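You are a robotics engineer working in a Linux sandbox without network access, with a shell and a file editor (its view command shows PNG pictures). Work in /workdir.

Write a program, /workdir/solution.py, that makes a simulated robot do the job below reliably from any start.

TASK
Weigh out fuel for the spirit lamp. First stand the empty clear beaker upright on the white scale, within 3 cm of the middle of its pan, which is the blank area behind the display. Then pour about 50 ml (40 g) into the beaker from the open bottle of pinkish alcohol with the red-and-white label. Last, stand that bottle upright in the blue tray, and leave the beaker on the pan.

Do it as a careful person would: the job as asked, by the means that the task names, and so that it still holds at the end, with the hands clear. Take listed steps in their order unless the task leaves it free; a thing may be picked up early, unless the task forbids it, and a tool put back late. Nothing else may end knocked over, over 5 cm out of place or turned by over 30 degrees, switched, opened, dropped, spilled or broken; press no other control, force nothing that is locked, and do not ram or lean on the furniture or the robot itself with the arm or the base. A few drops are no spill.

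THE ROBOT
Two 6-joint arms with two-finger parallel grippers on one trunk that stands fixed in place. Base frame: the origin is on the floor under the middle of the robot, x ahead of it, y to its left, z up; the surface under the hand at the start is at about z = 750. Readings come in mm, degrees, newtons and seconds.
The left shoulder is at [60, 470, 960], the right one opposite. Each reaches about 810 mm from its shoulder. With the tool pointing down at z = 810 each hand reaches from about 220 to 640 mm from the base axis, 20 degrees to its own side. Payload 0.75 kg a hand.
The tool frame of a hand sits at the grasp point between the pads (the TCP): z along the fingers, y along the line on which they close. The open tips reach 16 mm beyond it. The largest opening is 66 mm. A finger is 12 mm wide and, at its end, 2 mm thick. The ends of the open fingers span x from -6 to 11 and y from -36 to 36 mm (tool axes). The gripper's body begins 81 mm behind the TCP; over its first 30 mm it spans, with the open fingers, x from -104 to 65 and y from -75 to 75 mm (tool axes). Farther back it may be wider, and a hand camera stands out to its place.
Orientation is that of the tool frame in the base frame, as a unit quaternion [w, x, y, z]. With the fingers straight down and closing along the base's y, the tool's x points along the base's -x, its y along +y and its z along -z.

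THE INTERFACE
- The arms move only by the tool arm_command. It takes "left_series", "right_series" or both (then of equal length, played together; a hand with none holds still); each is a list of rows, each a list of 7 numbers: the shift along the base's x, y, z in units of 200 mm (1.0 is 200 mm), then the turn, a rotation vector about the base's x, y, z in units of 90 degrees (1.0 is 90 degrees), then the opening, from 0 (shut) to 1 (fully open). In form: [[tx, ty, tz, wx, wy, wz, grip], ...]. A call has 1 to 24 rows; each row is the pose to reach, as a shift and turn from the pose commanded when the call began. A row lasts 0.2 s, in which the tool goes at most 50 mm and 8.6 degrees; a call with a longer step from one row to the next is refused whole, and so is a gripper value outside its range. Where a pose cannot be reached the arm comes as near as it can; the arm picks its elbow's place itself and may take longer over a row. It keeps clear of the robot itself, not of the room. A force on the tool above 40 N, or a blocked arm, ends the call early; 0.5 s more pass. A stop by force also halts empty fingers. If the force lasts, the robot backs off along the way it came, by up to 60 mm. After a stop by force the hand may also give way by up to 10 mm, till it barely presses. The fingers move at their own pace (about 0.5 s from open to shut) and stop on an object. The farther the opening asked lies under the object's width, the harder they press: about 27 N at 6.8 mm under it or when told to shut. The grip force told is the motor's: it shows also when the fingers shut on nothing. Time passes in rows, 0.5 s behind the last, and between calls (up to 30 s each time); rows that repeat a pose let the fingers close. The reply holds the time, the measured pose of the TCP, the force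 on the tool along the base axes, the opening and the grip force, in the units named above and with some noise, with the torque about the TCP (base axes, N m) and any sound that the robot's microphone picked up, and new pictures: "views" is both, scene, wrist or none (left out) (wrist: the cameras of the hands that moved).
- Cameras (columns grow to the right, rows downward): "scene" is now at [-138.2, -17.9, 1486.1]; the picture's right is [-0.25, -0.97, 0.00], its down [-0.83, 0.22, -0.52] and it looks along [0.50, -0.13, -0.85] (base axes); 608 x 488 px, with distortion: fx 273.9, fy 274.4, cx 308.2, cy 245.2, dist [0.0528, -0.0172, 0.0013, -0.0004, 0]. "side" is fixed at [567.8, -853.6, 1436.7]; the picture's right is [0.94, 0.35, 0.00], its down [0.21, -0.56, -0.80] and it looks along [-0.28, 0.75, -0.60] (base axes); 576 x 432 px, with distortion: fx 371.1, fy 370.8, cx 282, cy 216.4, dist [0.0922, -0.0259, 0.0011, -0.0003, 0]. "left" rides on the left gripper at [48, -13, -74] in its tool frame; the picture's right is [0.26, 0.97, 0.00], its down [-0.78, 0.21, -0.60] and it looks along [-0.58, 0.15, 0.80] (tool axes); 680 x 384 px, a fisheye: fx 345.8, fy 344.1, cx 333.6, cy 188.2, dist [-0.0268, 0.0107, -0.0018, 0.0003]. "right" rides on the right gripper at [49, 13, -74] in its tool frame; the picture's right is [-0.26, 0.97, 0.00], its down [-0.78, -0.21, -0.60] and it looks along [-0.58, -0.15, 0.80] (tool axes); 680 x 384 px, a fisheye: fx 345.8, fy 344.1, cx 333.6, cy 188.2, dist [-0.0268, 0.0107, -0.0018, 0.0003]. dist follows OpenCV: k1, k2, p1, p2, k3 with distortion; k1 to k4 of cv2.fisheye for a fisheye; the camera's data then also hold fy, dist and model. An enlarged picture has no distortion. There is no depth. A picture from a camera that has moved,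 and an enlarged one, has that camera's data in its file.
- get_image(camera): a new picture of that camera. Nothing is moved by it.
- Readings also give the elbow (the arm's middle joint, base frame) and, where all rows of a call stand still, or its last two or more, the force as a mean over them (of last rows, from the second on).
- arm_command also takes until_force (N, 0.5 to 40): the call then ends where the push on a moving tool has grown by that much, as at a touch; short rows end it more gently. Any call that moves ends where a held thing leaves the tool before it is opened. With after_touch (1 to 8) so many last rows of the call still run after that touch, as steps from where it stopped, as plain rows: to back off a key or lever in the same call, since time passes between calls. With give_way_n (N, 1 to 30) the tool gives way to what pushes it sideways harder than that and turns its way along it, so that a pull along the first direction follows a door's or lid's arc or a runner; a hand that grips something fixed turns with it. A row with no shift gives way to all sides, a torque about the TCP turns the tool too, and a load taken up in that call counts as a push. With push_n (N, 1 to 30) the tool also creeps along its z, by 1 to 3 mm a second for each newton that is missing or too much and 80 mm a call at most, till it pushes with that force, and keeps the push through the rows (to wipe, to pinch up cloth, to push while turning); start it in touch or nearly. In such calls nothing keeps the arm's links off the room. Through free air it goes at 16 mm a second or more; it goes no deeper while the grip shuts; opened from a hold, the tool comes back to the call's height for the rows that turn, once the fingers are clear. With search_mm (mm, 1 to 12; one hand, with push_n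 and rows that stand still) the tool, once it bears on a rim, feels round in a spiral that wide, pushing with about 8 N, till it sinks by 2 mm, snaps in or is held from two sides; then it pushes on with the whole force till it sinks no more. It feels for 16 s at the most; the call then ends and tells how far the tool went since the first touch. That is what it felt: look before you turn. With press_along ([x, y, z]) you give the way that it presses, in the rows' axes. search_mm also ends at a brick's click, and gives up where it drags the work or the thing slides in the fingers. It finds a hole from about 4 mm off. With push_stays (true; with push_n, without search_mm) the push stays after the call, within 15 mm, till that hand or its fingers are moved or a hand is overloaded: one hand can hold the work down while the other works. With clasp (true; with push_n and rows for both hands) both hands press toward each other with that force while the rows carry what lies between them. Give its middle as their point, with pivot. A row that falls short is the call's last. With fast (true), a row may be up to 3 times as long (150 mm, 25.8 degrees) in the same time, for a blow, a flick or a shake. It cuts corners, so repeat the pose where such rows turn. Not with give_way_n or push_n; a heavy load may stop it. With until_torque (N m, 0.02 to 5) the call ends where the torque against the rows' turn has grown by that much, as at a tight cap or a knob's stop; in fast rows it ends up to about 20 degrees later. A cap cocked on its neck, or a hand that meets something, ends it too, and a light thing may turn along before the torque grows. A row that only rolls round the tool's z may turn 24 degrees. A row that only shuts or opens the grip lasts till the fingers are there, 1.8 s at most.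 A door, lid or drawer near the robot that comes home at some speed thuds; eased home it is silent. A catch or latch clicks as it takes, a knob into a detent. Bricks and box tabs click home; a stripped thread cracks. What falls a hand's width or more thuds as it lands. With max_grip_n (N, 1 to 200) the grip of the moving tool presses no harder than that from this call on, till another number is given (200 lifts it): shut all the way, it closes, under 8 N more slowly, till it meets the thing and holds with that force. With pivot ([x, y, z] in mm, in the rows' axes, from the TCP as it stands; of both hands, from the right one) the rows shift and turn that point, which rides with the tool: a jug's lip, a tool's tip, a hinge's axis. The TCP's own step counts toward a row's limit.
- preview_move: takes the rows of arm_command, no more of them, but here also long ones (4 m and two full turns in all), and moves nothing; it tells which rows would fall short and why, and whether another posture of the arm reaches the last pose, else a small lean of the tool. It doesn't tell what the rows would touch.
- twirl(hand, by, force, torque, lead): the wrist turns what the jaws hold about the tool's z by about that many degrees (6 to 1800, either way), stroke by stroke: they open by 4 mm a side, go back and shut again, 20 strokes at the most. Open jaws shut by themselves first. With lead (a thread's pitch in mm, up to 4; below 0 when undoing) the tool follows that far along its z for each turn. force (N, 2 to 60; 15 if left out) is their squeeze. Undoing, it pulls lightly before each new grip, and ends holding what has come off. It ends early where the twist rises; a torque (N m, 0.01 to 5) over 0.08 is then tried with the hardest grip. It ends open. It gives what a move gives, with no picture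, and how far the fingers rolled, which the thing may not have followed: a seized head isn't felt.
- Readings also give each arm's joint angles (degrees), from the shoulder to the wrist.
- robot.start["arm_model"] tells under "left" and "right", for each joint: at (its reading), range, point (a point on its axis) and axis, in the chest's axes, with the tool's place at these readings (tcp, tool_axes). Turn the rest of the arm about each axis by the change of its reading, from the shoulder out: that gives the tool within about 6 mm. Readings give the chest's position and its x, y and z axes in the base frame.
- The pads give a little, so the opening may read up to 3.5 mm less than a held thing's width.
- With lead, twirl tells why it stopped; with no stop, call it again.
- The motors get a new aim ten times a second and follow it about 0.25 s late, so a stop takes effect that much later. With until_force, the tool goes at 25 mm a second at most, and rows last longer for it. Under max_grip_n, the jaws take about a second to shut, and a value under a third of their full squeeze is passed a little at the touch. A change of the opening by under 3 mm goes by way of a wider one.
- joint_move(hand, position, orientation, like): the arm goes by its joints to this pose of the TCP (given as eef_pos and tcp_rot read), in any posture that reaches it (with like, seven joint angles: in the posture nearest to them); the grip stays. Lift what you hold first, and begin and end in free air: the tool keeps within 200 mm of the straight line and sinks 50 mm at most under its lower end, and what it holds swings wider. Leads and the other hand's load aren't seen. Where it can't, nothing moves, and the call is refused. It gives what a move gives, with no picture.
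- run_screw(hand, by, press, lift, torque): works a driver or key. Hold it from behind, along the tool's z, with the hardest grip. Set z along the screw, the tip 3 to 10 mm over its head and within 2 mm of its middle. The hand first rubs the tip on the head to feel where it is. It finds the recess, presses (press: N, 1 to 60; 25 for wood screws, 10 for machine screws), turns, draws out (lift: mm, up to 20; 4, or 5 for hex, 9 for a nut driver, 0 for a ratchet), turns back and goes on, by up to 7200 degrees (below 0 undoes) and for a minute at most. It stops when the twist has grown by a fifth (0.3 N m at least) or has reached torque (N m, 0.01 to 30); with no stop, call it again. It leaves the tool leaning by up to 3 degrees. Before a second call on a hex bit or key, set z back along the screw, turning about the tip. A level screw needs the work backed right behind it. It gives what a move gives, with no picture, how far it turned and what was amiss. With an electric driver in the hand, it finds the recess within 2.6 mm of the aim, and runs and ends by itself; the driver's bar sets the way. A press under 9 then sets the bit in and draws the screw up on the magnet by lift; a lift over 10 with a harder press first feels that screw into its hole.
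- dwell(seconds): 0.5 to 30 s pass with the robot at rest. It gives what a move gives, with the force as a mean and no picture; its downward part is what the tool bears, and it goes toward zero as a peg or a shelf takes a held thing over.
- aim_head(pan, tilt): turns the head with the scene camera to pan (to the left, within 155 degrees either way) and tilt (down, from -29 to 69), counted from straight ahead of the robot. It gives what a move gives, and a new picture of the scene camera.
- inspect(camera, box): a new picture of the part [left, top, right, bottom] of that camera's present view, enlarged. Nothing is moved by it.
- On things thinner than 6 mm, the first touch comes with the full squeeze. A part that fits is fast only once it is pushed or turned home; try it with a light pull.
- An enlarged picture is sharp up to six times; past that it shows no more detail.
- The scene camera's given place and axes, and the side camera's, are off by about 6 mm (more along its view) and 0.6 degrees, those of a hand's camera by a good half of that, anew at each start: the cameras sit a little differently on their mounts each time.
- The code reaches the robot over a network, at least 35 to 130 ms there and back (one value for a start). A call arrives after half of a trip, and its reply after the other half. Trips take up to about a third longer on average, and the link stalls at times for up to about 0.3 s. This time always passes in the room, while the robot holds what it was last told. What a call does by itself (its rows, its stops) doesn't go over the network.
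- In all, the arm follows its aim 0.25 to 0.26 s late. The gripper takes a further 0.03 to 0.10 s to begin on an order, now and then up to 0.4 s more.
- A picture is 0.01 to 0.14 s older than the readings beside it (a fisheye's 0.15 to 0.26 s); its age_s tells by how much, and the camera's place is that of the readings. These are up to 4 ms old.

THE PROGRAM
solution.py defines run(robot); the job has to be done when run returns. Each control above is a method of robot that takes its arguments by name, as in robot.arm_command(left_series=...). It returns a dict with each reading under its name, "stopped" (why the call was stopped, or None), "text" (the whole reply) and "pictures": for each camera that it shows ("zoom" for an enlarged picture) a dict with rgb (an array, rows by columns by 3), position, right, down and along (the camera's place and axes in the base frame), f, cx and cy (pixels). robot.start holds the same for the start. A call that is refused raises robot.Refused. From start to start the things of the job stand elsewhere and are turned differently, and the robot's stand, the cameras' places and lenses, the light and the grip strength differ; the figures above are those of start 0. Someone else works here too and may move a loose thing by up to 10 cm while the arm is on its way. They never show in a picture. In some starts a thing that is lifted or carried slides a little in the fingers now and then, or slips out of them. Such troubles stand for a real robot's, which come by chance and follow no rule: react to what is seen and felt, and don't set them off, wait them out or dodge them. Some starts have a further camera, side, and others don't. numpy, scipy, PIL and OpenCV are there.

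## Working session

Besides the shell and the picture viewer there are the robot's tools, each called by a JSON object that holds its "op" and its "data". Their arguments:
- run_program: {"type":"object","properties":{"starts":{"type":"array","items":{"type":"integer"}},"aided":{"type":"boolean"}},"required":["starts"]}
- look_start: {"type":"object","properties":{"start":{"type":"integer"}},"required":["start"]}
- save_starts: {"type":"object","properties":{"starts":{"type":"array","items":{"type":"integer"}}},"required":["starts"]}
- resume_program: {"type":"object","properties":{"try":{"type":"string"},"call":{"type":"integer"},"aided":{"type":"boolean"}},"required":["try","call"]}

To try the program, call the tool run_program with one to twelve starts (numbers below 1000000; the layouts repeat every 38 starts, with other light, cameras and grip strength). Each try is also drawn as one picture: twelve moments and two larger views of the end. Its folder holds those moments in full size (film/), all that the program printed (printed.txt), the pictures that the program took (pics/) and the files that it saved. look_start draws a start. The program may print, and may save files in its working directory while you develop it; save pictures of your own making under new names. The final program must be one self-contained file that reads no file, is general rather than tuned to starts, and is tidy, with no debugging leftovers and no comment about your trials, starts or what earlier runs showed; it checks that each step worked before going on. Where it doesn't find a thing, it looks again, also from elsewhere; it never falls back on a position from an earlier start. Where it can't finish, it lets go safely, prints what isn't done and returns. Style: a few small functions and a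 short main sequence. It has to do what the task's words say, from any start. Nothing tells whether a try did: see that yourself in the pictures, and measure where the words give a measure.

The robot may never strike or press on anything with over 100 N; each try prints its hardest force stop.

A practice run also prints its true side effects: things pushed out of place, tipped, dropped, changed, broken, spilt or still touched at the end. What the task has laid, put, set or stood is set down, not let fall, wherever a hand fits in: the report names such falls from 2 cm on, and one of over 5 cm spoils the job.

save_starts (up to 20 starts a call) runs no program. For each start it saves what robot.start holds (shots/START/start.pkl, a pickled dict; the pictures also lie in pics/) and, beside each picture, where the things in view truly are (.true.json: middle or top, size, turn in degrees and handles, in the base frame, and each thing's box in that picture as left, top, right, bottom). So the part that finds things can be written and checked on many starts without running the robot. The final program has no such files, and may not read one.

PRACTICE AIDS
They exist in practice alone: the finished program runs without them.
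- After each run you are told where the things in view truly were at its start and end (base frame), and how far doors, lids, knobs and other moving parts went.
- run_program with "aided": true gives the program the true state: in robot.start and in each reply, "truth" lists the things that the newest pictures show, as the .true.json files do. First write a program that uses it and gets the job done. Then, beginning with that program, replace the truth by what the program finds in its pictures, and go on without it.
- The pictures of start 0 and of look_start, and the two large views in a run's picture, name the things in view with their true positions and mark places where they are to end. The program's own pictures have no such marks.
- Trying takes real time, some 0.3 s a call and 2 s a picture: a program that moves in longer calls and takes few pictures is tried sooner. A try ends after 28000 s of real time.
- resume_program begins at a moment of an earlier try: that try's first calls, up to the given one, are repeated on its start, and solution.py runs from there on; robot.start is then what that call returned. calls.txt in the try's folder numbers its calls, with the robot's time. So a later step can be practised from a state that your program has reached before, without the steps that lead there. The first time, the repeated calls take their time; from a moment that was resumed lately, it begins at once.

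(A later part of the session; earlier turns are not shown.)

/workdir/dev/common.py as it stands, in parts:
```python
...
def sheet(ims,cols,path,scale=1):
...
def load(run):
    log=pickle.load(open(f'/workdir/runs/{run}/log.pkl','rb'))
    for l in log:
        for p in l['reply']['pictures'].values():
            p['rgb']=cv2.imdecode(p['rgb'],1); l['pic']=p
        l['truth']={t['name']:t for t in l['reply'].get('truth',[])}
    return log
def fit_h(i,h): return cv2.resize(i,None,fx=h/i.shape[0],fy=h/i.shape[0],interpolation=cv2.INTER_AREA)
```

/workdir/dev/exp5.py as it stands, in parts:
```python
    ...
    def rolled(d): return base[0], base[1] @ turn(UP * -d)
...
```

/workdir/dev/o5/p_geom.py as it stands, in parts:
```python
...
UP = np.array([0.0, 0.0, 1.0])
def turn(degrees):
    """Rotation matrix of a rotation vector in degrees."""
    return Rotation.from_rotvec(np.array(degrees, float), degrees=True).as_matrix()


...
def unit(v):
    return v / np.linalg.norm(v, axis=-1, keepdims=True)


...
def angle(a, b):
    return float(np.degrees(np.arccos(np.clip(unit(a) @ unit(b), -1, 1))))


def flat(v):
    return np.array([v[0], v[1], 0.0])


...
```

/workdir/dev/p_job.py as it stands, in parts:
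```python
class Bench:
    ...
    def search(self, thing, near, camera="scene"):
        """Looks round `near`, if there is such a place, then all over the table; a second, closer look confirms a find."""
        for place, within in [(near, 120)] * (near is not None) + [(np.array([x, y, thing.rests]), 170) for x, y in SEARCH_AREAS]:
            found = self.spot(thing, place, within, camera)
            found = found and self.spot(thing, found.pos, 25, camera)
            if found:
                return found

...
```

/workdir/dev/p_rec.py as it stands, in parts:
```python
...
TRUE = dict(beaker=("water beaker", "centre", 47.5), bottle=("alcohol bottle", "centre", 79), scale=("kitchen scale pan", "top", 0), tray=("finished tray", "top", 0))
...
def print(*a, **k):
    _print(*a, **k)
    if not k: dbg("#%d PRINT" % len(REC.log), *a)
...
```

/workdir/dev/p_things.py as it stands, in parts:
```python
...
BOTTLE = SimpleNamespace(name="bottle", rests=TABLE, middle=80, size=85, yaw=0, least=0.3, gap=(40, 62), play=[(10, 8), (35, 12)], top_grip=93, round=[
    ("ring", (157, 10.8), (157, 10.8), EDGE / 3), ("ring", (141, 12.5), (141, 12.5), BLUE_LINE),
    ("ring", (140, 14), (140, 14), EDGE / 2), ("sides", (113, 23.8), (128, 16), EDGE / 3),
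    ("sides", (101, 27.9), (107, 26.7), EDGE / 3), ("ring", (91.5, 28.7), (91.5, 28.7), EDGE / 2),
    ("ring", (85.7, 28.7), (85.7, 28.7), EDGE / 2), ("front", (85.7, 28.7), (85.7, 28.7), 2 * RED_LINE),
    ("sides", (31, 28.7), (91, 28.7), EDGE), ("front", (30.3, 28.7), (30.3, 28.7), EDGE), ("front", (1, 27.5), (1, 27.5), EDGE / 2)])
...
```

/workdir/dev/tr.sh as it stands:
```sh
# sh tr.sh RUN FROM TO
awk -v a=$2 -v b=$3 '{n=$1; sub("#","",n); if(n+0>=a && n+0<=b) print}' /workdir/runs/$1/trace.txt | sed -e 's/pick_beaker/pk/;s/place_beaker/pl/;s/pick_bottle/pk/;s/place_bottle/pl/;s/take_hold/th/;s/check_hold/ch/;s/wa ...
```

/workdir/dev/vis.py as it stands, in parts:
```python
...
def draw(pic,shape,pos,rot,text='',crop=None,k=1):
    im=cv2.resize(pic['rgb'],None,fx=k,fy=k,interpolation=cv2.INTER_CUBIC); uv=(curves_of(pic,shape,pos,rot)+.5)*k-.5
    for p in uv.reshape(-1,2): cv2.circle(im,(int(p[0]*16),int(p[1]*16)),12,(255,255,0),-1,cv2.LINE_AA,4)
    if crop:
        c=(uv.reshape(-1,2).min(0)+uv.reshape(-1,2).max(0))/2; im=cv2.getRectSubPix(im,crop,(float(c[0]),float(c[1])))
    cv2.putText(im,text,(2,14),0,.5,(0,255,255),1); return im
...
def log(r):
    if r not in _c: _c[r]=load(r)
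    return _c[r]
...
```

```bash
cd /workdir/runs; ls; for d in 011* 012* 013*; do [ -d $d ] && { echo == $d; grep -h "fit pour/watch_bottle bottle" $d/trace.txt | grep -v check_hold | sed -e 's/fit pour\/watch_bottle bottle//;s/^ *//;s/  */ /g' | head -8; }; done
```

```text
002_start0
003_start0
004_start0
005_start0
006_start0
006_start13
006_start16
006_start3
006_start5
006_start8
007_start14
007_start2
008_start1
008_start10
008_start11
008_start12
008_start15
008_start4
008_start5
008_start6
008_start7
008_start9
009_start4
010_start6
010_start7
011_start1
011_start11
011_start12
011_start2
011_start4
011_start6
011_start7
011_start9
012_start11
012_start14
012_start15
012_start5
012_start7
012_start9
013_start0
013_start10
013_start13
013_start14
013_start15
013_start16
013_start17
013_start18
013_start19
013_start2
013_start3
013_start8
== 011_start1
#117 0.62 [ 461.9 -223. 874.5] tilt 2.2 err [22.2 8.4 -5.6]
#123 0.54 [ 586.8 -137.1 876.1] tilt 59.1 err [13.5 11.3 0.6]
#127 0.53 [ 592.6 -129.7 872.7] tilt 60.6 err [13.9 11.4 -0.5]
== 011_start11
== 011_start12
#79 0.64 [ 448.6 -208.3 870.7] tilt 2.8 err [ 8.1 4.1 -3.4]
#85 0.56 [ 570.9 -111.6 865.9] tilt 56.3 err [1.9 7.3 0.8]
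#88 0.57 [ 578.3 -112.1 871.5] tilt 56.4 err [0.2 7.7 1.2]
#91 0.55 [ 577.2 -115.3 863.7] tilt 56.5 err [1.1 7. 1.3]
== 011_start2
#81 0.60 [ 441. -250.5 873.6] tilt 3.2 err [ 9.2 -0.5 -4.5]
#87 0.51 [ 568.1 -154.5 849.2] tilt 53.1 err [ 14.6 2.6 -14.4]
#90 0.49 [ 585.5 -162.9 840.3] tilt 54.0 err [ 32.3 -0.4 -31.3]
#93 0.50 [ 546.2 -157.4 886.6] tilt 53.8 err [ 7.2 3.6 -7.7]
== 011_start4
#98 0.61 [ 417.4 -112.6 884.4] tilt 1.6 err [10.4 -0.7 -1.6]
#104 0.44 [522.1 -2.4 874.6] tilt 58.5 err [ 1.7 -0.3 4. ]
#107 0.44 [534.3 -4.2 871. ] tilt 59.3 err [ 2.4 -0.6 3.3]
== 011_start6
#78 0.62 [ 410.3 -116.4 890.2] tilt 2.5 err [ 6.4 -0.4 -0.9]
#84 0.45 [533.2 -7.6 837.2] tilt 52.3 err [ 12.8 6.9 -21.5]
#87 0.49 [528.8 -17.2 868.9] tilt 56.8 err [ 15. 3. -16.9]
== 011_start7
== 011_start9
#122 0.59 [ 436.2 -239.7 880.1] tilt 3.3 err [ 6.3 8.9 -3. ]
#128 0.49 [ 536.3 -149.9 882.3] tilt 51.0 err [-26.3 23.7 23. ]
#131 0.52 [ 557.6 -165.1 863. ] tilt 51.0 err [-31.7 25.1 27.7]
#134 0.48 [ 592.8 -184.2 838.3] tilt 55.1 err [-2.8 15.1 3.6]
== 012_start11
#115 0.60 [ 493.6 -205.1 887.3] tilt 4.0 err [ 6.7 0.1 -1.9]
#121 0.45 [ 613.2 -127.7 863. ] tilt 52.5 err [1.2 4. 1.1]
== 012_start14
#78 0.55 [465.3 -7.2 883.4] tilt 2.8 err [ 0.3 -2.7 -0.7]
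#84 0.42 [565.9 107.4 848.1] tilt 54.0 err [-1. 0.3 -4.5]
#88 0.42 [557.9 100.6 880.6] tilt 55.8 err [-12.3 -3.3 7. ]
#91 0.41 [577.8 108.8 854.2] tilt 54.6 err [-2.5 0.5 -4. ]
== 012_start15
#76 0.62 [ 400.7 -106.3 887.6] tilt 1.4 err [17.1 0.7 -0.4]
#82 0.52 [510.3 2.4 862.8] tilt 57.6 err [18.9 2.7 -2.9]
#86 0.55 [499.7 0.5 879.2] tilt 58.9 err [12.4 1.2 3.9]
#89 0.55 [509.1 2. 873.2] tilt 59.4 err [13.5 1.1 3.4]
== 012_start5
#90 0.55 [501.8 -45.5 878.1] tilt 6.8 err [ 6.6 1.2 -4.4]
#96 0.45 [610.1 61.5 851.7] tilt 51.1 err [ 3.3 2.9 -0.7]
== 012_start7
#130 0.62 [ 470.6 -218.2 877.5] tilt 2.6 err [-4.5 -6.1 0.4]
#136 0.51 [ 631.5 -126.5 842.5] tilt 54.5 err [ 10.7 -2.9 -18.6]
#140 0.47 [ 624.2 -127.6 855.9] tilt 55.3 err [ 20.8 -3.5 -26.2]
#143 0.50 [ 599. -126.5 876.5] tilt 54.7 err [ 5. -1.8 -11.9]
== 012_start9
#128 0.60 [ 437.5 -241.7 885.2] tilt 3.8 err [ 5.5 9.1 -2. ]
#134 0.56 [ 556.9 -150.5 863.2] tilt 51.9 err [-7.3 17. 5. ]
#137 0.55 [ 554.2 -150.6 873.1] tilt 52.1 err [-22.2 19.6 17.7]
#140 0.58 [ 577.1 -157.7 848.9] tilt 52.3 err [-12.5 17.9 9.2]
== 013_start0
#77 0.59 [ 461.5 -121. 884.6] tilt 0.7 err [ 4.3 -6.5 -1.4]
#83 0.41 [567.2 -23.9 863.3] tilt 56.4 err [ 2.6 -4.4 -2.1]
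== 013_start10
#111 0.62 [ 443.8 -230.4 880.9] tilt 0.5 err [ 3.3 -9.8 -1.1]
#117 0.50 [ 590.5 -141.1 836.7] tilt 54.1 err [ 24. -9.8 -28. ]
#121 0.46 [ 564. -132.8 866. ] tilt 54.5 err [ 19. -8.6 -23.1]
#124 0.46 [ 585.7 -139.3 857.2] tilt 57.0 err [ 32.1 -12. -32.7]
#433 0.63 [ 437.4 -226.1 885.5] tilt 0.8 err [ 3.4 -9.8 -1.5]
#439 0.56 [ 568. -140.6 868.2] tilt 57.9 err [-0.4 -8.6 0.2]
#735 0.62 [ 440.5 -227. 889.1] tilt 1.4 err [ 2.6 -10.3 -1. ]
#741 0.54 [ 567.5 -142. 870.8] tilt 57.6 err [-1.7 -8.9 2.2]
== 013_start13
#77 0.56 [ 417.3 -121.7 873.9] tilt 1.4 err [ 2.2 -8.2 0.9]
#83 0.40 [516.3 -21.8 847.4] tilt 50.9 err [-6.7 -8.1 1.2]
== 013_start14
#79 0.59 [457.7 -4.5 876.1] tilt 5.5 err [-0.1 -2.3 -1.2]
#85 0.45 [560.8 114.3 851. ] tilt 52.6 err [-2. -0.4 -3.1]
#89 0.46 [563. 110.9 859.9] tilt 52.9 err [-3. -0.8 -2.5]
== 013_start15
#76 0.62 [ 399.8 -106.3 888.2] tilt 1.4 err [16.9 1. 0.2]
#82 0.52 [508.7 -1.1 861.9] tilt 57.1 err [16.8 2. -0.1]
#86 0.55 [502.1 0.2 874.4] tilt 58.4 err [13.1 1.8 3.8]
#89 0.54 [510.1 1.5 872.8] tilt 58.9 err [12.8 1.1 3.5]
== 013_start16
#104 0.60 [ 525.6 -159.7 871.5] tilt 2.8 err [18.5 2.5 -4.6]
#110 0.41 [631.5 -67.1 876.8] tilt 59.3 err [6. 4.1 5.1]
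#113 0.40 [648.6 -62.4 865.2] tilt 58.8 err [10.9 5.5 0.2]
#117 0.42 [645.5 -65.5 870. ] tilt 60.9 err [13.6 3.7 -0.6]
== 013_start17
#80 0.62 [394.1 -64.9 882. ] tilt 2.5 err [ 5.8 -7.1 -1.1]
#86 0.51 [493. 55.3 859.5] tilt 55.1 err [ 4.2 -6.2 -4.2]
== 013_start18
#77 0.59 [ 452.2 -133.3 881.8] tilt 1.0 err [-1.6 -7.1 -4.2]
#83 0.44 [581.2 -17.4 833.1] tilt 55.2 err [ 25.6 -2.5 -33.8]
#86 0.46 [558.9 -22.4 862.4] tilt 55.1 err [ 27.4 -1.2 -35.4]
#401 0.59 [ 442.7 -128.1 887. ] tilt 1.7 err [-4.1 -7.1 -2. ]
#407 0.45 [554.8 -25.7 865. ] tilt 56.6 err [-5.3 -5.3 -0.4]
#704 0.59 [ 443.1 -130.1 888.8] tilt 1.9 err [-4.4 -6.3 -2.2]
#710 0.45 [558.6 -17. 847.2] tilt 51.9 err [ 1.6 -0.7 -13.1]
#713 0.46 [543.4 -33.3 876. ] tilt 55.5 err [-9.6 -5.4 2.8]
== 013_start19
#113 0.62 [ 503.7 -167.9 870.7] tilt 3.8 err [ 9.3 -5.5 -3.5]
#119 0.50 [611.4 -61.5 861.5] tilt 52.2 err [-0.3 -0.1 0.9]
#122 0.54 [632.2 -72.2 865.3] tilt 55.1 err [ 6. -4. -2.5]
#125 0.54 [622.8 -72.9 870.3] tilt 55.4 err [ 2.5 -3.1 0.2]
== 013_start2
#83 0.64 [ 443.2 -254.8 873.1] tilt 1.5 err [ 9.6 -0.4 -3.9]
#89 0.54 [ 562.5 -157.8 873.8] tilt 56.1 err [-0.1 3.5 3.9]
#92 0.54 [ 575.9 -164.3 869.7] tilt 56.6 err [0.8 3.8 3.2]
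== 013_start3
#76 0.58 [462.4 -94.5 891.5] tilt 1.8 err [-2.9 -4.9 -0.6]
#82 0.42 [562.1 -5. 867.3] tilt 58.6 err [-10.8 -4.6 4.4]
#85 0.41 [573. -0.3 871.5] tilt 59.5 err [-9.7 -4.7 2.6]
== 013_start8
#66 0.55 [ 459.8 -163.8 885.1] tilt 0.6 err [ 2. -0.5 -0.9]
#72 0.41 [572.1 -73.5 857.3] tilt 55.2 err [-1.7 2.7 -2.6]
```

```bash
cd /workdir/dev; cat common.py; cat > t11.py <<'E'
from vis import *
import glob
np.set_printoptions(precision=0)
for d in sorted(glob.glob('/workdir/runs/01[123]_start*')):
    r=d.split('/')[-1]
    L=load(r)
    W=[l for l in L if 'fit' in l and l['tag'].startswith('pour/watch_bottle') and 'check_hold' not in l['tag']]
    if len(W)<2: continue
    k={}; T={}
    for e in L:
        k.update(e['truth']); T[e['n']]=dict(k)
    up,ro=W[0],W[1]
    def info(l):
        t=T[l['n']]['alcohol bottle']; f=l['fit']
        mid=f['place']+79*f['frame'][:,2]
        return np.array(t['centre']),mid,f['pos']+79*f['rot'][:,2],t
    cu,gu,su,_=info(up); cr,gr,sr,t=info(ro)
    bk=np.array(T[ro['n']]['water beaker']['centre'])
    print(r.ljust(12),'up seen-true',su-cu,'| rolled guess-true',gr-cr,'guess-true-uperr',gr-cr-(su-cu),'seen-true',sr-cr,'tilt guess %.0f true %s'%(angle(ro['fit']['frame'][:,2],UP),t['tilt']))
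print(t)
E
python3 t11.py
```

```text
import json,glob,pickle,numpy as np,cv2
def truth(s):
    seen={}
    for f in glob.glob(f'/workdir/shots/{s}/pics/*.true.json'):
        for t in json.load(open(f))['things']:
            seen[t['name']]=t
    return seen
def start(s):
    return pickle.load(open(f'/workdir/shots/{s}/start.pkl','rb'))
def sheet(ims,cols,path,scale=1):
    h=max(i.shape[0] for i in ims); w=max(i.shape[1] for i in ims)
    rows=(len(ims)+cols-1)//cols
    out=np.zeros((rows*h,cols*w,3),np.uint8)
    for k,i in enumerate(ims):
        if i.ndim==2: i=np.dstack([i]*3)
        out[(k//cols)*h:(k//cols)*h+i.shape[0],(k%cols)*w:(k%cols)*w+i.shape[1]]=i
    if scale!=1: out=cv2.resize(out,None,fx=scale,fy=scale,interpolation=cv2.INTER_AREA if scale<1 else cv2.INTER_CUBIC)
    cv2.imwrite(path,out[...,::-1])
def load(run):
    log=pickle.load(open(f'/workdir/runs/{run}/log.pkl','rb'))
    for l in log:
        for p in l['reply']['pictures'].values():
            p['rgb']=cv2.imdecode(p['rgb'],1); l['pic']=p
        l['truth']={t['name']:t for t in l['reply'].get('truth',[])}
    return log
def fit_h(i,h): return cv2.resize(i,None,fx=h/i.shape[0],fy=h/i.shape[0],interpolation=cv2.INTER_AREA)
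011_start1   up seen-true [22.  8. -6.] | rolled guess-true [19.  8. -7.] guess-true-uperr [-3.  0. -1.] seen-true [14. 11.  1.] tilt guess 56 true 59
011_start12  up seen-true [ 8.  4. -3.] | rolled guess-true [ 8.  5. -2.] guess-true-uperr [0. 1. 2.] seen-true [2. 7. 1.] tilt guess 57 true 56
011_start2   up seen-true [ 9. -1. -5.] | rolled guess-true [10. -2. -5.] guess-true-uperr [ 1. -1. -0.] seen-true [ 15.   3. -14.] tilt guess 58 true 57
011_start4   up seen-true [10. -1. -2.] | rolled guess-true [ 9. -1. -2.] guess-true-uperr [-1.  0. -0.] seen-true [ 2. -0.  4.] tilt guess 58 true 59
011_start6   up seen-true [ 6. -0. -1.] | rolled guess-true [ 4. -0.  1.] guess-true-uperr [-2.  0.  2.] seen-true [ 13.   7. -21.] tilt guess 59 true 59
011_start9   up seen-true [ 6.  9. -3.] | rolled guess-true [ 6.  8. -2.] guess-true-uperr [-0. -1.  1.] seen-true [-26.  24.  23.] tilt guess 58 true 56
012_start11  up seen-true [ 7.  0. -2.] | rolled guess-true [ 5. -0. -1.] guess-true-uperr [-2. -0.  1.] seen-true [1. 4. 1.] tilt guess 58 true 54
012_start14  up seen-true [ 0. -3. -1.] | rolled guess-true [ 1. -3.  3.] guess-true-uperr [ 1. -0.  4.] seen-true [-1.  0. -4.] tilt guess 58 true 55
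012_start15  up seen-true [17.  1. -0.] | rolled guess-true [16.  1.  1.] guess-true-uperr [-1.  0.  2.] seen-true [19.  3. -3.] tilt guess 59 true 58
012_start5   up seen-true [ 7.  1. -4.] | rolled guess-true [10. -0.  1.] guess-true-uperr [ 3. -1.  6.] seen-true [ 3.  3. -1.] tilt guess 56 true 51
012_start7   up seen-true [-5. -6.  0.] | rolled guess-true [-7. -5.  3.] guess-true-uperr [-3.  1.  3.] seen-true [ 11.  -3. -19.] tilt guess 58 true 59
012_start9   up seen-true [ 6.  9. -2.] | rolled guess-true [ 4.  8. -1.] guess-true-uperr [-2. -1.  1.] seen-true [-7. 17.  5.] tilt guess 57 true 56
013_start0   up seen-true [ 4. -6. -1.] | rolled guess-true [ 3. -6. -1.] guess-true-uperr [-2.  1.  0.] seen-true [ 3. -4. -2.] tilt guess 58 true 57
013_start10  up seen-true [  3. -10.  -1.] | rolled guess-true [ 2. -9. -1.] guess-true-uperr [-2.  1. -0.] seen-true [ 24. -10. -28.] tilt guess 58 true 58
013_start13  up seen-true [ 2. -8.  1.] | rolled guess-true [ 3. -9. -1.] guess-true-uperr [ 1. -1. -2.] seen-true [-7. -8.  1.] tilt guess 57 true 57
013_start14  up seen-true [-0. -2. -1.] | rolled guess-true [ 0. -2.  3.] guess-true-uperr [0. 0. 4.] seen-true [-2. -0. -3.] tilt guess 56 true 54
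013_start15  up seen-true [17.  1.  0.] | rolled guess-true [17. -0.  3.] guess-true-uperr [-0. -1.  2.] seen-true [17.  2. -0.] tilt guess 58 true 57
013_start16  up seen-true [19.  2. -5.] | rolled guess-true [16.  4. -5.] guess-true-uperr [-3.  1. -0.] seen-true [6. 4. 5.] tilt guess 57 true 60
013_start17  up seen-true [ 6. -7. -1.] | rolled guess-true [ 6. -7.  0.] guess-true-uperr [1. 0. 1.] seen-true [ 4. -6. -4.] tilt guess 58 true 56
013_start18  up seen-true [-2. -7. -4.] | rolled guess-true [-2. -8. -4.] guess-true-uperr [-0. -1. -0.] seen-true [ 26.  -2. -34.] tilt guess 58 true 57
013_start19  up seen-true [ 9. -6. -3.] | rolled guess-true [10. -5. -0.] guess-true-uperr [0. 1. 3.] seen-true [-0. -0.  1.] tilt guess 58 true 55
013_start2   up seen-true [10. -0. -4.] | rolled guess-true [ 9. -1. -4.] guess-true-uperr [-1. -1.  0.] seen-true [-0.  3.  4.] tilt guess 58 true 57
013_start3   up seen-true [-3. -5. -1.] | rolled guess-true [-6. -4. -1.] guess-true-uperr [-3.  1. -0.] seen-true [-11.  -5.   4.] tilt guess 58 true 59
013_start8   up seen-true [ 2. -1. -1.] | rolled guess-true [-0.  1.  0.] guess-true-uperr [-3.  2.  1.] seen-true [-2.  3. -3.] tilt guess 57 true 57
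{'name': 'alcohol bottle', 'centre': [511.0, -60.0, 905.0], 'size': [56.0, 56.0, 158.0], 'yaw': 66.0, 'tilt': 57, 'foot_top_z': [833.0, 977.0]}
```

```bash
cd /workdir/dev; cat > t11.py <<'E'
from vis import *
import glob
np.set_printoptions(precision=0)
ims=[]
for d in sorted(glob.glob('/workdir/runs/01[123]_start*')):
    r=d.split('/')[-1]
    L=load(r)
    W=[l for l in L if 'fit' in l and l['tag'].startswith('pour/watch_bottle') and 'check_hold' not in l['tag']]
    if len(W)<2: continue
    k={}; T={}
    for e in L:
        k.update(e['truth']); T[e['n']]=dict(k)
    up,ro=W[0],W[1]
    t=T[ro['n']]['alcohol bottle']; c=np.array(t['centre'])
    bk=np.array(T[ro['n']]['water beaker']['centre'])+UP*47.5
    # true pose now, rolled on by 30 degrees about the tool's z through the TCP
    prev=[l for l in L if l['n']<ro['n'] and l['call']=='arm_command'][-1]['reply']
    w,x,y,z=prev['right_tcp_rot']; R=Rotation.from_quat([x,y,z,w]).as_matrix(); P=np.array(prev['right_eef_pos'])
    f=ro['fit']; ax=f['frame'][:,2]
    # in-hand offset of the bottle's centre from the TCP
    hl=[l for l in L if l['n']<ro['n'] and 'fit' in l and 'check_hold' in l['tag']][-1]['fit']
    off=hl['pos']+79*hl['rot'][:,2]-P
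    ax_t=unit(flat(ax))*np.sin(np.radians(t['tilt']))+UP*np.cos(np.radians(t['tilt']))
    out=[]
    for more in (26,36):
        Q=turn(-R[:,2]*more)
        mouth=c-off+Q@(off+79*ax_t); a=Q@ax_t; u=unit(flat(a)); v=np.cross(UP,u)
        m=mouth-bk; out.append((np.array([m@u,m@v,m[2]]),round(angle(a,UP))))
    print(r.ljust(12),*out)
    if r in('013_start10','013_start18','011_start9'):
        ims.append(fit_h(draw(ro['pic'],BOTTLE,f['pos'],f['rot'],r+' fit'),400)); ims.append(fit_h(draw(ro['pic'],BOTTLE,f['place'],f['frame'],r+' predicted'),400))
sheet(ims,2,'/workdir/pics/rolled.png')
E
python3 t11.py
```

```text
011_start1   (array([-8.,  4., 62.]), 81) (array([-6., 10., 50.]), 90)
011_start12  (array([-5., -3., 60.]), 78) (array([-3.,  3., 48.]), 87)
011_start2   (array([-3., -7., 63.]), 79) (array([-2., -2., 53.]), 87)
011_start4   (array([-6., -3., 60.]), 81) (array([-5.,  3., 48.]), 90)
011_start6   (array([-7., -1., 55.]), 81) (array([-6.,  6., 44.]), 89)
011_start9   (array([-10., -11.,  62.]), 79) (array([-9., -5., 51.]), 88)
012_start11  (array([-7., -4., 65.]), 76) (array([-6.,  1., 53.]), 85)
012_start14  (array([-4., -3., 51.]), 77) (array([-2.,  3., 39.]), 85)
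012_start15  (array([-12.,  -4.,  56.]), 80) (array([-11.,   3.,  45.]), 88)
012_start5   (array([-6., -6., 62.]), 73) (array([-4., -1., 52.]), 81)
012_start7   (array([-11.,  -4.,  55.]), 81) (array([-10.,   2.,  43.]), 89)
012_start9   (array([-7., -4., 59.]), 78) (array([-6.,  2., 48.]), 86)
013_start0   (array([-6.,  2., 60.]), 79) (array([-5.,  7., 48.]), 87)
013_start10  (array([-8.,  1., 60.]), 80) (array([-7.,  7., 49.]), 88)
013_start13  (array([-16.,  -6.,  53.]), 80) (array([-16.,  -1.,  44.]), 88)
013_start14  (array([-5., -4., 58.]), 76) (array([-3.,  0., 47.]), 84)
013_start15  (array([-12.,  -2.,  55.]), 79) (array([-11.,   4.,  44.]), 87)
013_start16  (array([-8.,  0., 58.]), 82) (array([-7.,  7., 47.]), 90)
013_start17  (array([-7., -2., 60.]), 78) (array([-5.,  4., 48.]), 87)
013_start18  (array([-4., -7., 61.]), 79) (array([-3., -1., 50.]), 88)
013_start19  (array([-2., -3., 60.]), 77) (array([-0.,  2., 47.]), 85)
013_start2   (array([-5., -9., 64.]), 79) (array([-4., -3., 52.]), 88)
013_start3   (array([-10.,   1.,  51.]), 81) (array([-9.,  7., 40.]), 89)
013_start8   (array([-11.,  -0.,  57.]), 79) (array([-9.,  6., 46.]), 87)
```

View /workdir/pics/rolled.png

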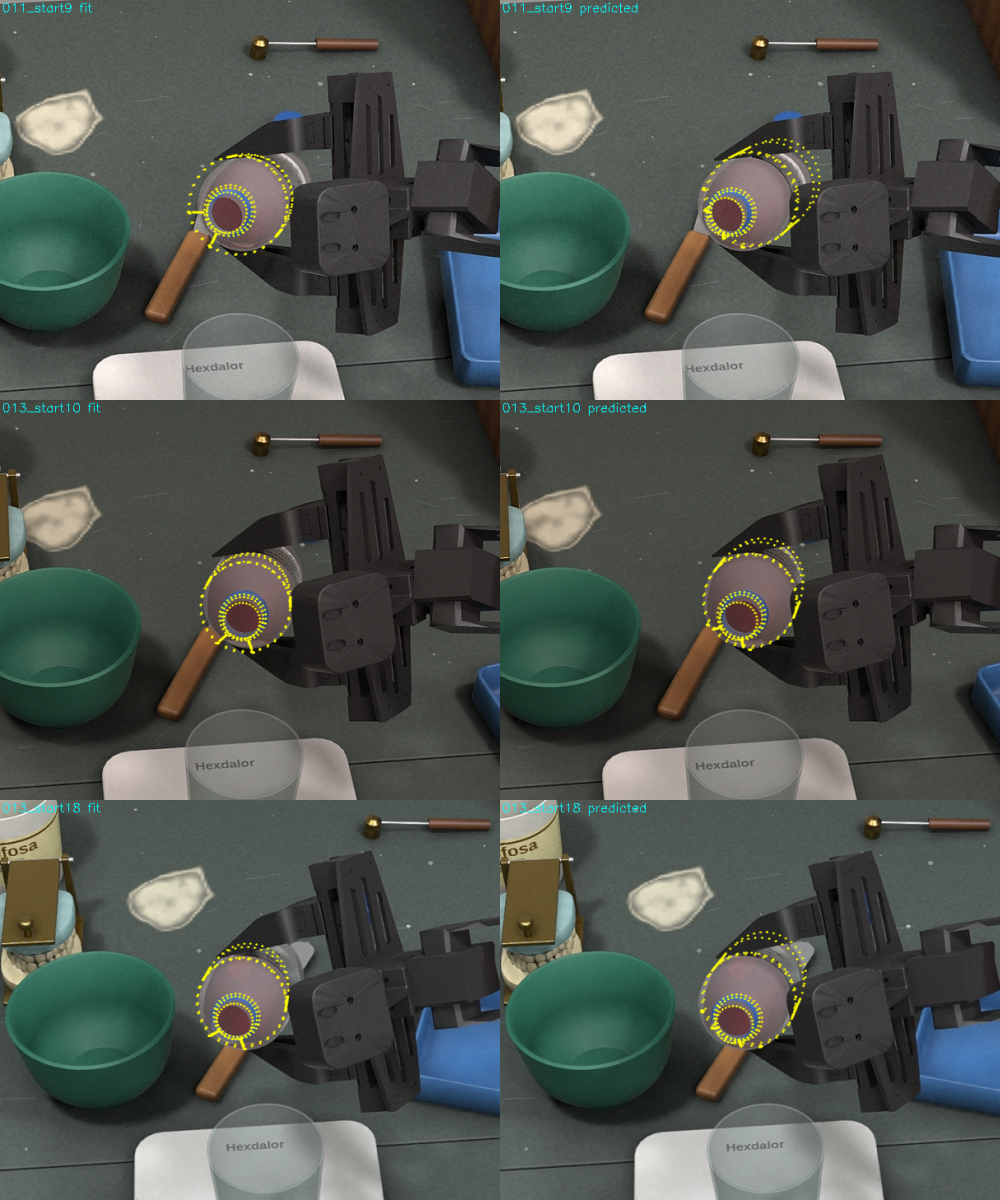

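```bash
cd /workdir/dev; cat > t11.py <<'E'
from vis import *
import glob
for d in sorted(glob.glob('/workdir/runs/01[123]_start*')):
    r=d.split('/')[-1]
    L=pickle.load(open(d+'/log.pkl','rb'))
    hs=[l for l in L if 'fit' in l and l['tag'].startswith('pour/watch_bottle/check_hold')]
    if len(hs)<2: continue
    out=[];R=None;held=None;tilt=None;true=None;g0=None
    for l in L:
        rep=l['reply']
        for t in rep.get('truth',[]):
            if t['name']=='alcohol bottle': true=t['tilt']
        if 'right_tcp_rot' in rep:
            w,x,y,z=rep['right_tcp_rot']; R=Rotation.from_quat([x,y,z,w]).as_matrix()
        if 'fit' in l and l['tag'].startswith('pour/watch_bottle/check_hold'): held=R.T@l['fit']['rot'][:,2]
        if 'trickle' in l['tag'] and l.get('grams') is not None:
            if g0 is None: g0=l['grams']
            out.append((round(angle(R@held,UP)),l['grams']-g0))
        if out and 'place_bottle' in l['tag']: break
    i=next((i for i,o in enumerate(out) if o[1]>0),0)
    print(r.ljust(12),'steps',i,' '.join('%d:%d'%o for o in out[max(i-1,0):i+26]))
E
python3 t11.py; sh tr.sh 013_start8 22 36; echo; sh tr.sh 013_start16 60 74
```

```text
011_start1   steps 14 80:0 81:4 82:8 82:12 83:16 83:20 84:25 84:30 84:33 84:35 84:37 84:39
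011_start12  steps 15 82:0 83:3 84:7 85:12 85:17 86:21 86:25 86:29 86:31 86:33 86:35 86:37 86:38 87:40
011_start2   steps 11 82:0 83:3 83:7 84:10 85:14 85:18 86:23 86:28 86:32 86:34 86:37 86:39
011_start4   steps 14 82:0 82:3 83:7 84:11 84:15 85:20 85:25 86:29 86:32 86:34 86:37 86:38 86:40
011_start6   steps 12 82:0 83:3 84:7 85:12 85:16 86:19 86:23 87:28 87:31 87:34 87:36 87:39
011_start9   steps 12 84:0 84:3 85:7 86:11 87:15 87:20 87:25 87:29 87:32 88:34 88:36 88:37 88:38 88:39 88:41
012_start11  steps 14 86:0 87:2 88:5 89:9 89:14 89:19 90:23 90:27 90:30 91:32 90:35 90:38 90:39 90:41
012_start14  steps 13 85:0 86:3 86:7 87:12 87:15 88:19 88:22 89:26 89:31 89:34 89:37 89:39
012_start15  steps 14 82:0 83:1 84:6 84:10 85:12 85:16 86:20 87:27 87:30 87:33 87:36 87:38 87:39 87:40
012_start5   steps 15 86:0 87:1 88:5 88:9 89:12 90:16 90:21 91:25 91:28 91:32 91:35 91:36 91:38 91:39 91:41
012_start7   steps 10 80:0 81:2 82:6 83:10 83:15 83:19 84:23 84:27 85:30 85:34 85:37 85:39
012_start9   steps 11 83:0 84:4 85:7 86:12 86:15 86:19 87:23 88:27 88:32 88:35 88:37 88:39
013_start0   steps 14 83:0 84:2 85:6 85:10 86:14 87:19 87:23 87:28 87:31 87:33 87:35 87:36 87:37 87:38 87:39 87:40
013_start10  steps 14 83:0 84:1 84:1 85:1 85:1 86:1 87:1 87:1 88:1 89:1 90:1 91:1 91:1 92:1 93:1 94:1 95:1 95:1 96:1 96:1 97:0 98:0 99:1 100:0 101:0 102:0 102:0
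013_start13  steps 9 81:0 82:1 83:3 84:6 85:10 85:15 85:19 86:22 87:26 87:32 87:36 87:38 87:40
013_start14  steps 15 85:0 86:4 87:9 87:13 87:17 88:21 89:25 89:28 89:32 89:35 89:37 89:39
013_start15  steps 14 82:0 83:3 84:7 84:11 85:14 86:18 86:23 86:27 86:30 87:32 87:36 87:38 87:39 87:41
013_start16  steps 15 80:0 81:2 82:6 83:12 83:16 83:19 84:23 85:27 85:32 85:35 85:37 85:39
013_start17  steps 14 84:0 85:2 86:5 86:10 87:14 87:17 87:21 88:25 88:29 88:33 88:35 88:37 88:39
013_start18  steps 12 83:0 84:1 85:2 85:2 86:2 87:3 87:3 88:3 89:3 90:3 90:3 91:3 92:2 92:3 93:3 94:3 95:3 95:3 96:3 97:2 98:2 99:2 99:2 100:2 100:2 101:3 102:3
013_start19  steps 14 84:0 86:1 87:5 87:10 87:13 88:17 89:20 90:25 90:30 90:34 90:37 90:39
013_start2   steps 13 83:0 84:3 85:7 85:10 86:15 86:19 87:23 87:27 88:31 88:34 88:37 88:39
013_start3   steps 14 81:0 82:3 83:8 83:13 84:17 84:20 85:23 86:28 86:32 86:35 86:38 86:40
013_start8   steps 14 82:0 83:2 84:6 84:11 85:15 85:18 86:23 86:27 86:31 86:33 86:35 86:37 86:38 86:39 86:40
#22 fit pk/th/ch/look beaker 0.40 [307.6 191.4 802.1] tilt 8.4 err [-1.6 -5. 6.1]
#23 29.8 [pl/carry_over/carry/move] l [387.4, -71.1, 892.4] off [-0.6 0.6 -4.7] gap 2.9 Fz -4.6 TRUE [422, -53, 852] tilt 4 foot 801.0 
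#24 fit pl/carry_over/unmoved/locate/spot scale 0.93 [414.1 -53.2 768.8] tilt 0.0 err [-3.9 0.8 0.8]
#25 fit pl/ch/look beaker 0.51 [417.5 -62.7 810. ] tilt 0.3 err [-5.5 -8.9 5.5]
#26 31.9 [pl/carry/move] l [386.9, -69.8, 873.4] off [-0.9 0.8 -6.9] gap 2.9 Fz -0.4 TRUE [421, -51, 833] tilt 5 foot 781.0 
#27 grams 0
#28 32.9 [pl/lower/move] l [388.1, -67.3, 863.3] off [ 0.3 3.3 -10. ] gap 2.9 Fz 3.1 TRUE [422, -49, 823] tilt 5 foot 771.0 
#29 grams 0
#30 33.8 [pl/lower] l [388.2, -70.8, 867.9] off [ 0.4 -0.2 -2.4] gap 2.9 Fz -9.2 TRUE [423, -53, 827] tilt 4 foot 776.0 
#31 grams 0
#32 MOVED pl/let_go/set_grip water beaker [423, -54, 827] [423, -51, 816] tilt 0
#32 35.2 [pl/let_go/set_grip] l [389, -72.4, 873.9] off [ 1.2 -1.8 3.6] gap 66.0 Fz -8.5 TRUE [423, -51, 816] tilt 0 foot 768.0 
#33 37.5 [pl/let_go/move] l [383.8, -49.6, 956.5] off [ 1. 0.2 -0.4] gap 66.0 Fz -10.3 TRUE [423, -51, 816] tilt 0 foot 768.0 
#34 38.7 [pl/let_go/move] l [380.6, -47.9, 1024] off [-2.2 1.9 4. ] gap 66.0 Fz -6.6 TRUE [423, -51, 816] tilt 0 foot 768.0 
#35 41.1 [pl/let_go/park] l [331.6, 468.7, 1111.7] off [-51.2 518.5 91.7] gap 66.0 Fz 10.4 TRUE [423, -51, 816] tilt 0 foot 768.0 
#36 fit pl/locate/spot beaker 0.76 [416.5 -50.1 773.3] tilt 0.0 err [-6.5 0.9 4.8]

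#60 fit pk/th/ch/look beaker 0.51 [361.8 100.1 797.3] tilt 3.1 err [-2.2 1.5 4.8]
#61 75.3 [pl/carry_over/carry/move] r [432, -23.9, 900.9] off [-1.9 1.9 -1.3] gap 4.8 Fz -2.8 TRUE [462, -39, 858] tilt 4 foot 807.0 
#62 fit pl/carry_over/unmoved/locate/spot scale 0.89 [482.4 -39.9 766.3] tilt 0.0 err [14.4 4.1 -1.7]
#63 fit pl/ch/look beaker 0.44 [461.2 -39.3 813.2] tilt 0.4 err [-1.6 0.9 1.7]
#64 78.3 [pl/carry/move] r [435.5, -23.3, 883.8] off [ 2.3 2.2 -2. ] gap 4.8 Fz 5.4 TRUE [465, -39, 842] tilt 4 foot 791.0 
#65 grams 0
#66 79.5 [pl/lower/move] r [432.4, -27, 873.5] off [-0.8 -1.5 -5.3] gap 4.8 Fz 3.6 TRUE [462, -42, 831] tilt 4 foot 780.0 
#67 grams 0
#68 80.4 [pl/lower] r [435.9, -22.7, 880] off [2.7 2.8 4.2] gap 4.8 Fz -3.8 TRUE [466, -37, 838] tilt 4 foot 787.0 
#69 grams 0
#70 MOVED pl/let_go/set_grip water beaker [466, -37, 838] [474, -41, 816] tilt 0
#70 81.9 [pl/let_go/set_grip] r [437.4, -22.5, 881.2] off [4.2 3. 5.4] gap 66.0 Fz -1.5 TRUE [474, -41, 816] tilt 0 foot 768.0 
#71 84.4 [pl/let_go/move] r [415.2, -55.3, 956.3] off [ 0.1 -0.7 -0.5] gap 66.0 Fz -2.5 TRUE [474, -41, 816] tilt 0 foot 768.0 
#72 85.7 [pl/let_go/move] r [418.4, -53.6, 1024.8] off [3.3 1. 4.8] gap 66.0 Fz -9.3 TRUE [474, -41, 816] tilt 0 foot 768.0 
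#73 87.4 [pl/let_go/park] r [332, -467.9, 1109.6] off [ -83.1 -413.3 89.6] gap 66.0 Fz 7.2 TRUE [474, -41, 816] tilt 0 foot 768.0 
#74 fit pl/locate/spot beaker 0.75 [485.9 -36.9 770.5] tilt 0.0 err [11.9 4.1 2. ]
```

```bash
cd /workdir/dev; cat > t12.py <<'E'
import glob,re,sys
for d in sorted(glob.glob('/workdir/runs/%s_start*'%sys.argv[1])):
    T=open(d+'/trace.txt').read().split('\n'); cur=[]
    for l in T:
        if not l.startswith('#'): continue
        m=re.search(r'\[(\S*)\] [lr] .* off \[\s*(\S+)\s+(\S+)\s+(\S+?)\s*\] gap (\S+) Fz (\S+)(?: TRUE .* tilt (\d+) foot (\S+))?',l)
        if not m: continue
        if '/lower' in m[1]: cur.append(m)
        elif cur:
            print(d.split('/')[-1].ljust(12),cur[0][1].split('/')[0][-6:],'lag',' '.join('%.0f'%float(c[4]) for c in cur),'| foot',' '.join((c[8] or '?')[1:-2] for c in cur),'| tilt',cur[-1][7]); cur=[]
E
python3 t12.py '013'; python3 t12.py 012
```

```text
013_start0   beaker lag -1 -2 -1 -3 -2 -2 | foot 83 79 77 72 70 68 | tilt 1
013_start0   bottle lag 0 -1 -1 -1 -1 -1 -1 -1 -1 -2 0 3 6 | foot 84 80 76 74 71 68 65 62 59 55 54 54 54 | tilt 0
013_start10  beaker lag -0 -2 -2 -1 -0 -0 1 4 7 | foot 65 61 58 56 53 50 49 49 49 | tilt 2
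013_start10  beaker lag 0 -1 0 0 0 0 2 | foot 83 79 77 74 71 68 67 | tilt 2
013_start10  bottle lag -0 0 -1 -2 -2 -1 0 -1 -1 -1 -1 1 4 6 | foot 86 83 79 75 72 70 68 64 61 58 55 54 54 54 | tilt 0
013_start10  bottle lag 0 -0 -1 0 -0 -1 0 -1 -1 -2 -1 0 3 6 | foot 86 83 79 78 74 70 69 64 61 58 55 54 54 54 | tilt 0
013_start10  bottle lag 0 1 1 -0 1 -0 -0 -2 -0 -0 -1 0 3 6 | foot 87 84 82 78 76 71 68 64 63 60 56 54 54 54 | tilt 0
013_start10  bottle lag 1 0 -0 -1 0 2 1 4 1 -1 2 -1 2 5 8 | foot 88 85 81 78 76 75 71 70 64 60 60 54 54 54 54 | tilt 1
013_start13  beaker lag 0 -0 1 1 0 -1 1 | foot 85 82 79 76 73 69 67 | tilt 1
013_start13  bottle lag -0 -0 1 0 -1 -0 0 1 -0 -2 1 4 7 | foot 83 80 77 74 69 67 65 63 59 54 54 54 54 | tilt 0
013_start14  beaker lag -1 0 -0 -0 1 1 2 | foot 81 79 77 73 71 69 67 | tilt 3
013_start14  bottle lag -2 -1 1 1 -1 -1 -4 1 0 -1 -1 3 5 | foot 82 80 79 76 71 68 63 64 60 56 54 54 53 | tilt 1
013_start15  beaker lag -1 -2 1 -1 -1 -0 1 | foot 83 79 79 74 71 68 67 | tilt 2
013_start15  bottle lag -0 0 1 0 -0 0 1 0 0 0 3 6 9 | foot 81 78 76 72 69 66 63 60 57 54 54 54 54 | tilt 0
013_start16  beaker lag 0 -0 0 1 -0 2 2 4 6 9 | foot 68 64 62 59 55 54 51 50 50 50 | tilt 1
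013_start16  beaker lag -5 4 | foot 80 87 | tilt 4
013_start16  bottle lag 1 -1 0 0 -0 -0 0 -2 -1 -1 -1 -3 -0 2 5 | foot 91 85 84 81 78 74 72 67 65 62 59 54 54 54 54 | tilt 0
013_start17  beaker lag 2 1 -1 -1 -1 -1 -0 | foot 88 84 79 76 73 70 68 | tilt 1
013_start17  bottle lag 1 -0 1 -0 1 0 -1 -2 -1 -0 0 3 6 | foot 84 80 78 74 72 68 64 60 59 56 54 53 54 | tilt 1
013_start18  beaker lag -2 -3 -0 3 -0 1 4 | foot 79 75 75 75 69 67 67 | tilt 3
013_start18  bottle lag -2 1 1 0 2 0 1 -0 2 0 0 1 3 6 | foot 85 85 82 78 76 72 70 66 65 60 57 55 54 54 | tilt 1
013_start18  bottle lag -1 2 3 2 -0 1 -0 -2 1 0 -0 1 4 7 | foot 85 85 83 79 74 71 67 63 63 59 56 54 54 54 | tilt 1
013_start18  bottle lag -0 -0 -1 -0 -2 -2 -1 -1 -1 0 -0 0 3 6 | foot 86 83 79 77 72 70 68 64 61 59 56 54 54 54 | tilt 1
013_start18  bottle lag -1 0 -3 -1 0 -3 -1 -3 0 1 -0 0 3 6 | foot 86 83 76 76 74 68 67 62 63 60 56 54 54 54 | tilt 0
013_start18  bottle lag 1 2 1 2 2 1 2 2 3 -1 2 1 2 5 8 | foot 88 86 83 81 78 73 71 68 67 59 59 55 54 54 53 | tilt 1
013_start19  beaker lag -0 1 0 0 0 0 1 3 6 8 | foot 67 65 61 59 55 53 50 50 50 50 | tilt 0
013_start19  beaker lag -1 1 1 2 3 1 2 | foot 82 81 78 76 74 70 67 | tilt 3
013_start19  bottle lag -1 1 -0 -0 -0 0 -1 0 -0 1 2 0 2 5 7 | foot 86 85 81 78 75 72 69 67 64 62 60 55 54 54 54 | tilt 0
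013_start2   beaker lag 2 -0 -1 -1 0 0 0 1 | foot 89 85 81 78 76 73 70 68 | tilt 1
013_start2   bottle lag -0 -0 1 0 1 1 1 2 1 0 2 2 3 6 8 | foot 86 83 81 78 76 72 70 67 64 60 59 56 54 54 54 | tilt 1
013_start3   beaker lag -0 -0 -0 -0 0 -0 2 | foot 83 81 77 74 72 68 67 | tilt 2
013_start3   bottle lag 2 -1 -1 -1 -0 -0 0 -0 -1 -1 0 3 6 | foot 87 80 77 74 72 69 66 62 59 56 54 54 54 | tilt 0
013_start8   beaker lag -10 -2 | foot 71 76 | tilt 4
013_start8   bottle lag -0 2 2 2 2 -0 -0 0 0 0 1 4 7 | foot 83 82 79 76 73 68 65 62 59 56 54 54 54 | tilt 0
012_start11  beaker lag -1 1 1 -2 -0 1 -0 2 4 7 | foot 68 66 63 58 56 55 50 50 50 50 | tilt 1
012_start11  beaker lag -3 -0 2 1 -2 2 4 | foot 81 80 79 76 70 70 70 | tilt 3
012_start11  bottle lag -1 2 0 3 5 8 | foot 86 84 80 80 80 80 | tilt 0
012_start11  bottle lag 2 2 -1 -0 0 -0 0 1 2 0 0 1 4 7 | foot 88 85 79 77 74 71 68 66 64 59 56 54 54 54 | tilt 1
012_start14  beaker lag 0 -1 -1 -2 -1 -0 1 | foot 84 80 76 73 71 68 67 | tilt 3
012_start14  bottle lag 1 2 2 0 -1 -1 1 2 1 -0 1 2 5 8 | foot 85 83 80 76 71 69 68 66 61 58 55 54 54 54 | tilt 1
012_start14  thdraw lag -2 0 1 1 1 1 3 6 | foot 61 60 58 55 52 49 49 49 | tilt 3
012_start14  thdraw lag 0 1 -2 -2 -1 -1 1 2 4 8 | foot 68 65 60 57 55 52 51 49 50 49 | tilt 2
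012_start14  bottle lag -3 -1 -1 -2 0 -1 -2 -3 -2 -2 1 4 7 | foot 80 79 77 72 71 67 63 59 57 54 54 54 54 | tilt 0
012_start14  thdraw lag 4 0 1 1 1 -0 3 5 8 | foot 67 61 59 56 53 49 49 49 50 | tilt 1
012_start14  bottle lag 2 2 1 2 1 -0 2 3 1 3 2 2 4 7 | foot 87 85 80 78 75 70 69 67 62 62 58 54 54 54 | tilt 1
012_start14  thdraw lag 1 1 -0 -1 -0 1 -1 2 5 7 | foot 69 66 61 58 56 54 49 49 50 50 | tilt 1
012_start14  bottle lag -1 -2 -0 2 2 4 1 -2 -2 0 -0 3 6 | foot 83 79 78 77 74 72 67 62 58 57 54 54 54 | tilt 0
012_start14  bottle lag 1 -2 -3 -3 -0 -3 -0 -6 -0 -4 -1 2 | foot 85 80 76 73 72 67 67 58 61 54 54 54 | tilt 1
012_start14  thdraw lag 7 10 13 16 | foot 49 49 49 49 | tilt 3
012_start14  bottle lag -1 2 4 -1 0 2 0 3 2 2 0 3 6 | foot 83 82 81 74 72 70 66 65 62 59 54 54 54 | tilt 1
012_start14  thdraw lag 2 2 1 0 1 0 0 2 5 8 | foot 70 67 62 59 56 53 50 49 49 49 | tilt 2
012_start14  bottle lag -2 -1 2 2 2 0 1 2 3 3 3 5 | foot 80 78 78 75 72 68 65 63 61 58 55 54 | tilt 1
012_start14  bottle lag -3 -0 2 2 3 2 -0 -0 2 0 -1 2 4 7 | foot 83 83 82 79 77 73 68 65 64 59 55 54 54 53 | tilt 1
012_start14  thdraw lag 12 15 18 21 | foot 49 49 49 49 | tilt 3
012_start14  bottle lag -2 -0 -0 -1 1 -0 1 -0 -1 -0 0 2 5 8 | foot 84 82 79 75 74 70 68 64 61 58 56 54 54 53 | tilt 1
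012_start14  thdraw lag -1 1 0 -0 0 0 -1 2 5 8 | foot 67 66 62 58 56 52 49 49 49 49 | tilt 2
012_start14  thdraw lag 2 0 1 -0 1 0 1 3 6 9 | foot 69 65 62 58 56 53 50 49 49 49 | tilt 3
012_start15  beaker lag -2 0 0 0 0 -0 1 | foot 82 82 78 75 73 69 68 | tilt 1
012_start15  thdraw lag -0 0 0 0 1 0 -0 2 4 7 | foot 69 67 64 61 58 55 51 50 50 50 | tilt 0
012_start15  thdraw lag 0 1 1 1 1 0 0 1 4 7 10 | foot 70 68 64 62 58 55 52 50 50 50 50 | tilt 1
012_start15  thdraw lag -0 1 -1 -0 0 0 -0 2 4 7 | foot 69 67 63 60 58 55 51 50 50 50 | tilt 0
012_start15  thdraw lag -0 2 1 0 -0 -0 0 1 4 7 | foot 69 68 64 61 57 54 52 50 50 50 | tilt 0
012_start15  bottle lag -0 2 0 0 1 0 0 1 0 2 5 8 | foot 79 78 74 70 67 64 61 58 55 54 54 54 | tilt 0
012_start15  thdraw lag -1 -0 -1 -0 -1 0 -0 1 4 7 | foot 69 67 63 60 57 55 52 50 50 50 | tilt 0
012_start15  thdraw lag 0 0 0 -1 0 0 -1 1 4 7 | foot 70 67 64 60 58 55 51 50 50 50 | tilt 0
012_start15  thdraw lag -0 0 0 -1 -0 -1 0 2 4 7 | foot 69 67 64 60 57 54 52 50 50 50 | tilt 0
012_start15  thdraw lag 1 -0 0 -1 -0 0 -0 2 4 7 | foot 70 66 63 59 57 55 51 50 50 50 | tilt 0
012_start15  bottle lag 1 0 -0 0 -0 -0 -0 0 1 1 4 7 | foot 80 77 74 71 68 64 61 59 57 54 54 54 | tilt 0
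012_start15  thdraw lag 0 0 -0 -1 0 -1 -0 1 4 7 | foot 70 67 64 60 58 54 51 50 50 50 | tilt 0
012_start5   beaker lag -1 -0 -0 0 -1 -1 1 | foot 84 82 78 76 72 69 67 | tilt 2
012_start5   bottle lag 4 -0 -2 -0 -1 -1 2 -0 0 0 -0 1 2 5 8 | foot 92 85 80 78 75 72 71 66 64 61 57 56 54 54 54 | tilt 1
012_start7   beaker lag -0 -1 -0 -1 -1 -0 2 4 7 | foot 65 62 59 56 52 50 49 49 50 | tilt 2
012_start7   beaker lag -1 -1 -1 -0 -1 -0 2 | foot 81 78 75 73 69 67 67 | tilt 4
012_start7   bottle lag -2 0 1 1 -1 -1 2 1 -1 1 1 0 4 7 | foot 84 83 80 78 73 71 70 65 60 60 57 54 54 53 | tilt 2
012_start9   beaker lag -0 -0 -1 -1 -1 -0 2 1 4 7 | foot 69 66 62 60 56 54 53 49 49 49 | tilt 3
012_start9   beaker lag -2 -1 0 1 1 0 | foot 79 77 76 73 71 67 | tilt 2
012_start9   bottle lag 0 -0 -1 -0 0 0 -0 -1 -0 -1 1 4 7 | foot 83 79 76 73 71 68 64 60 58 55 54 54 54 | tilt 1
```

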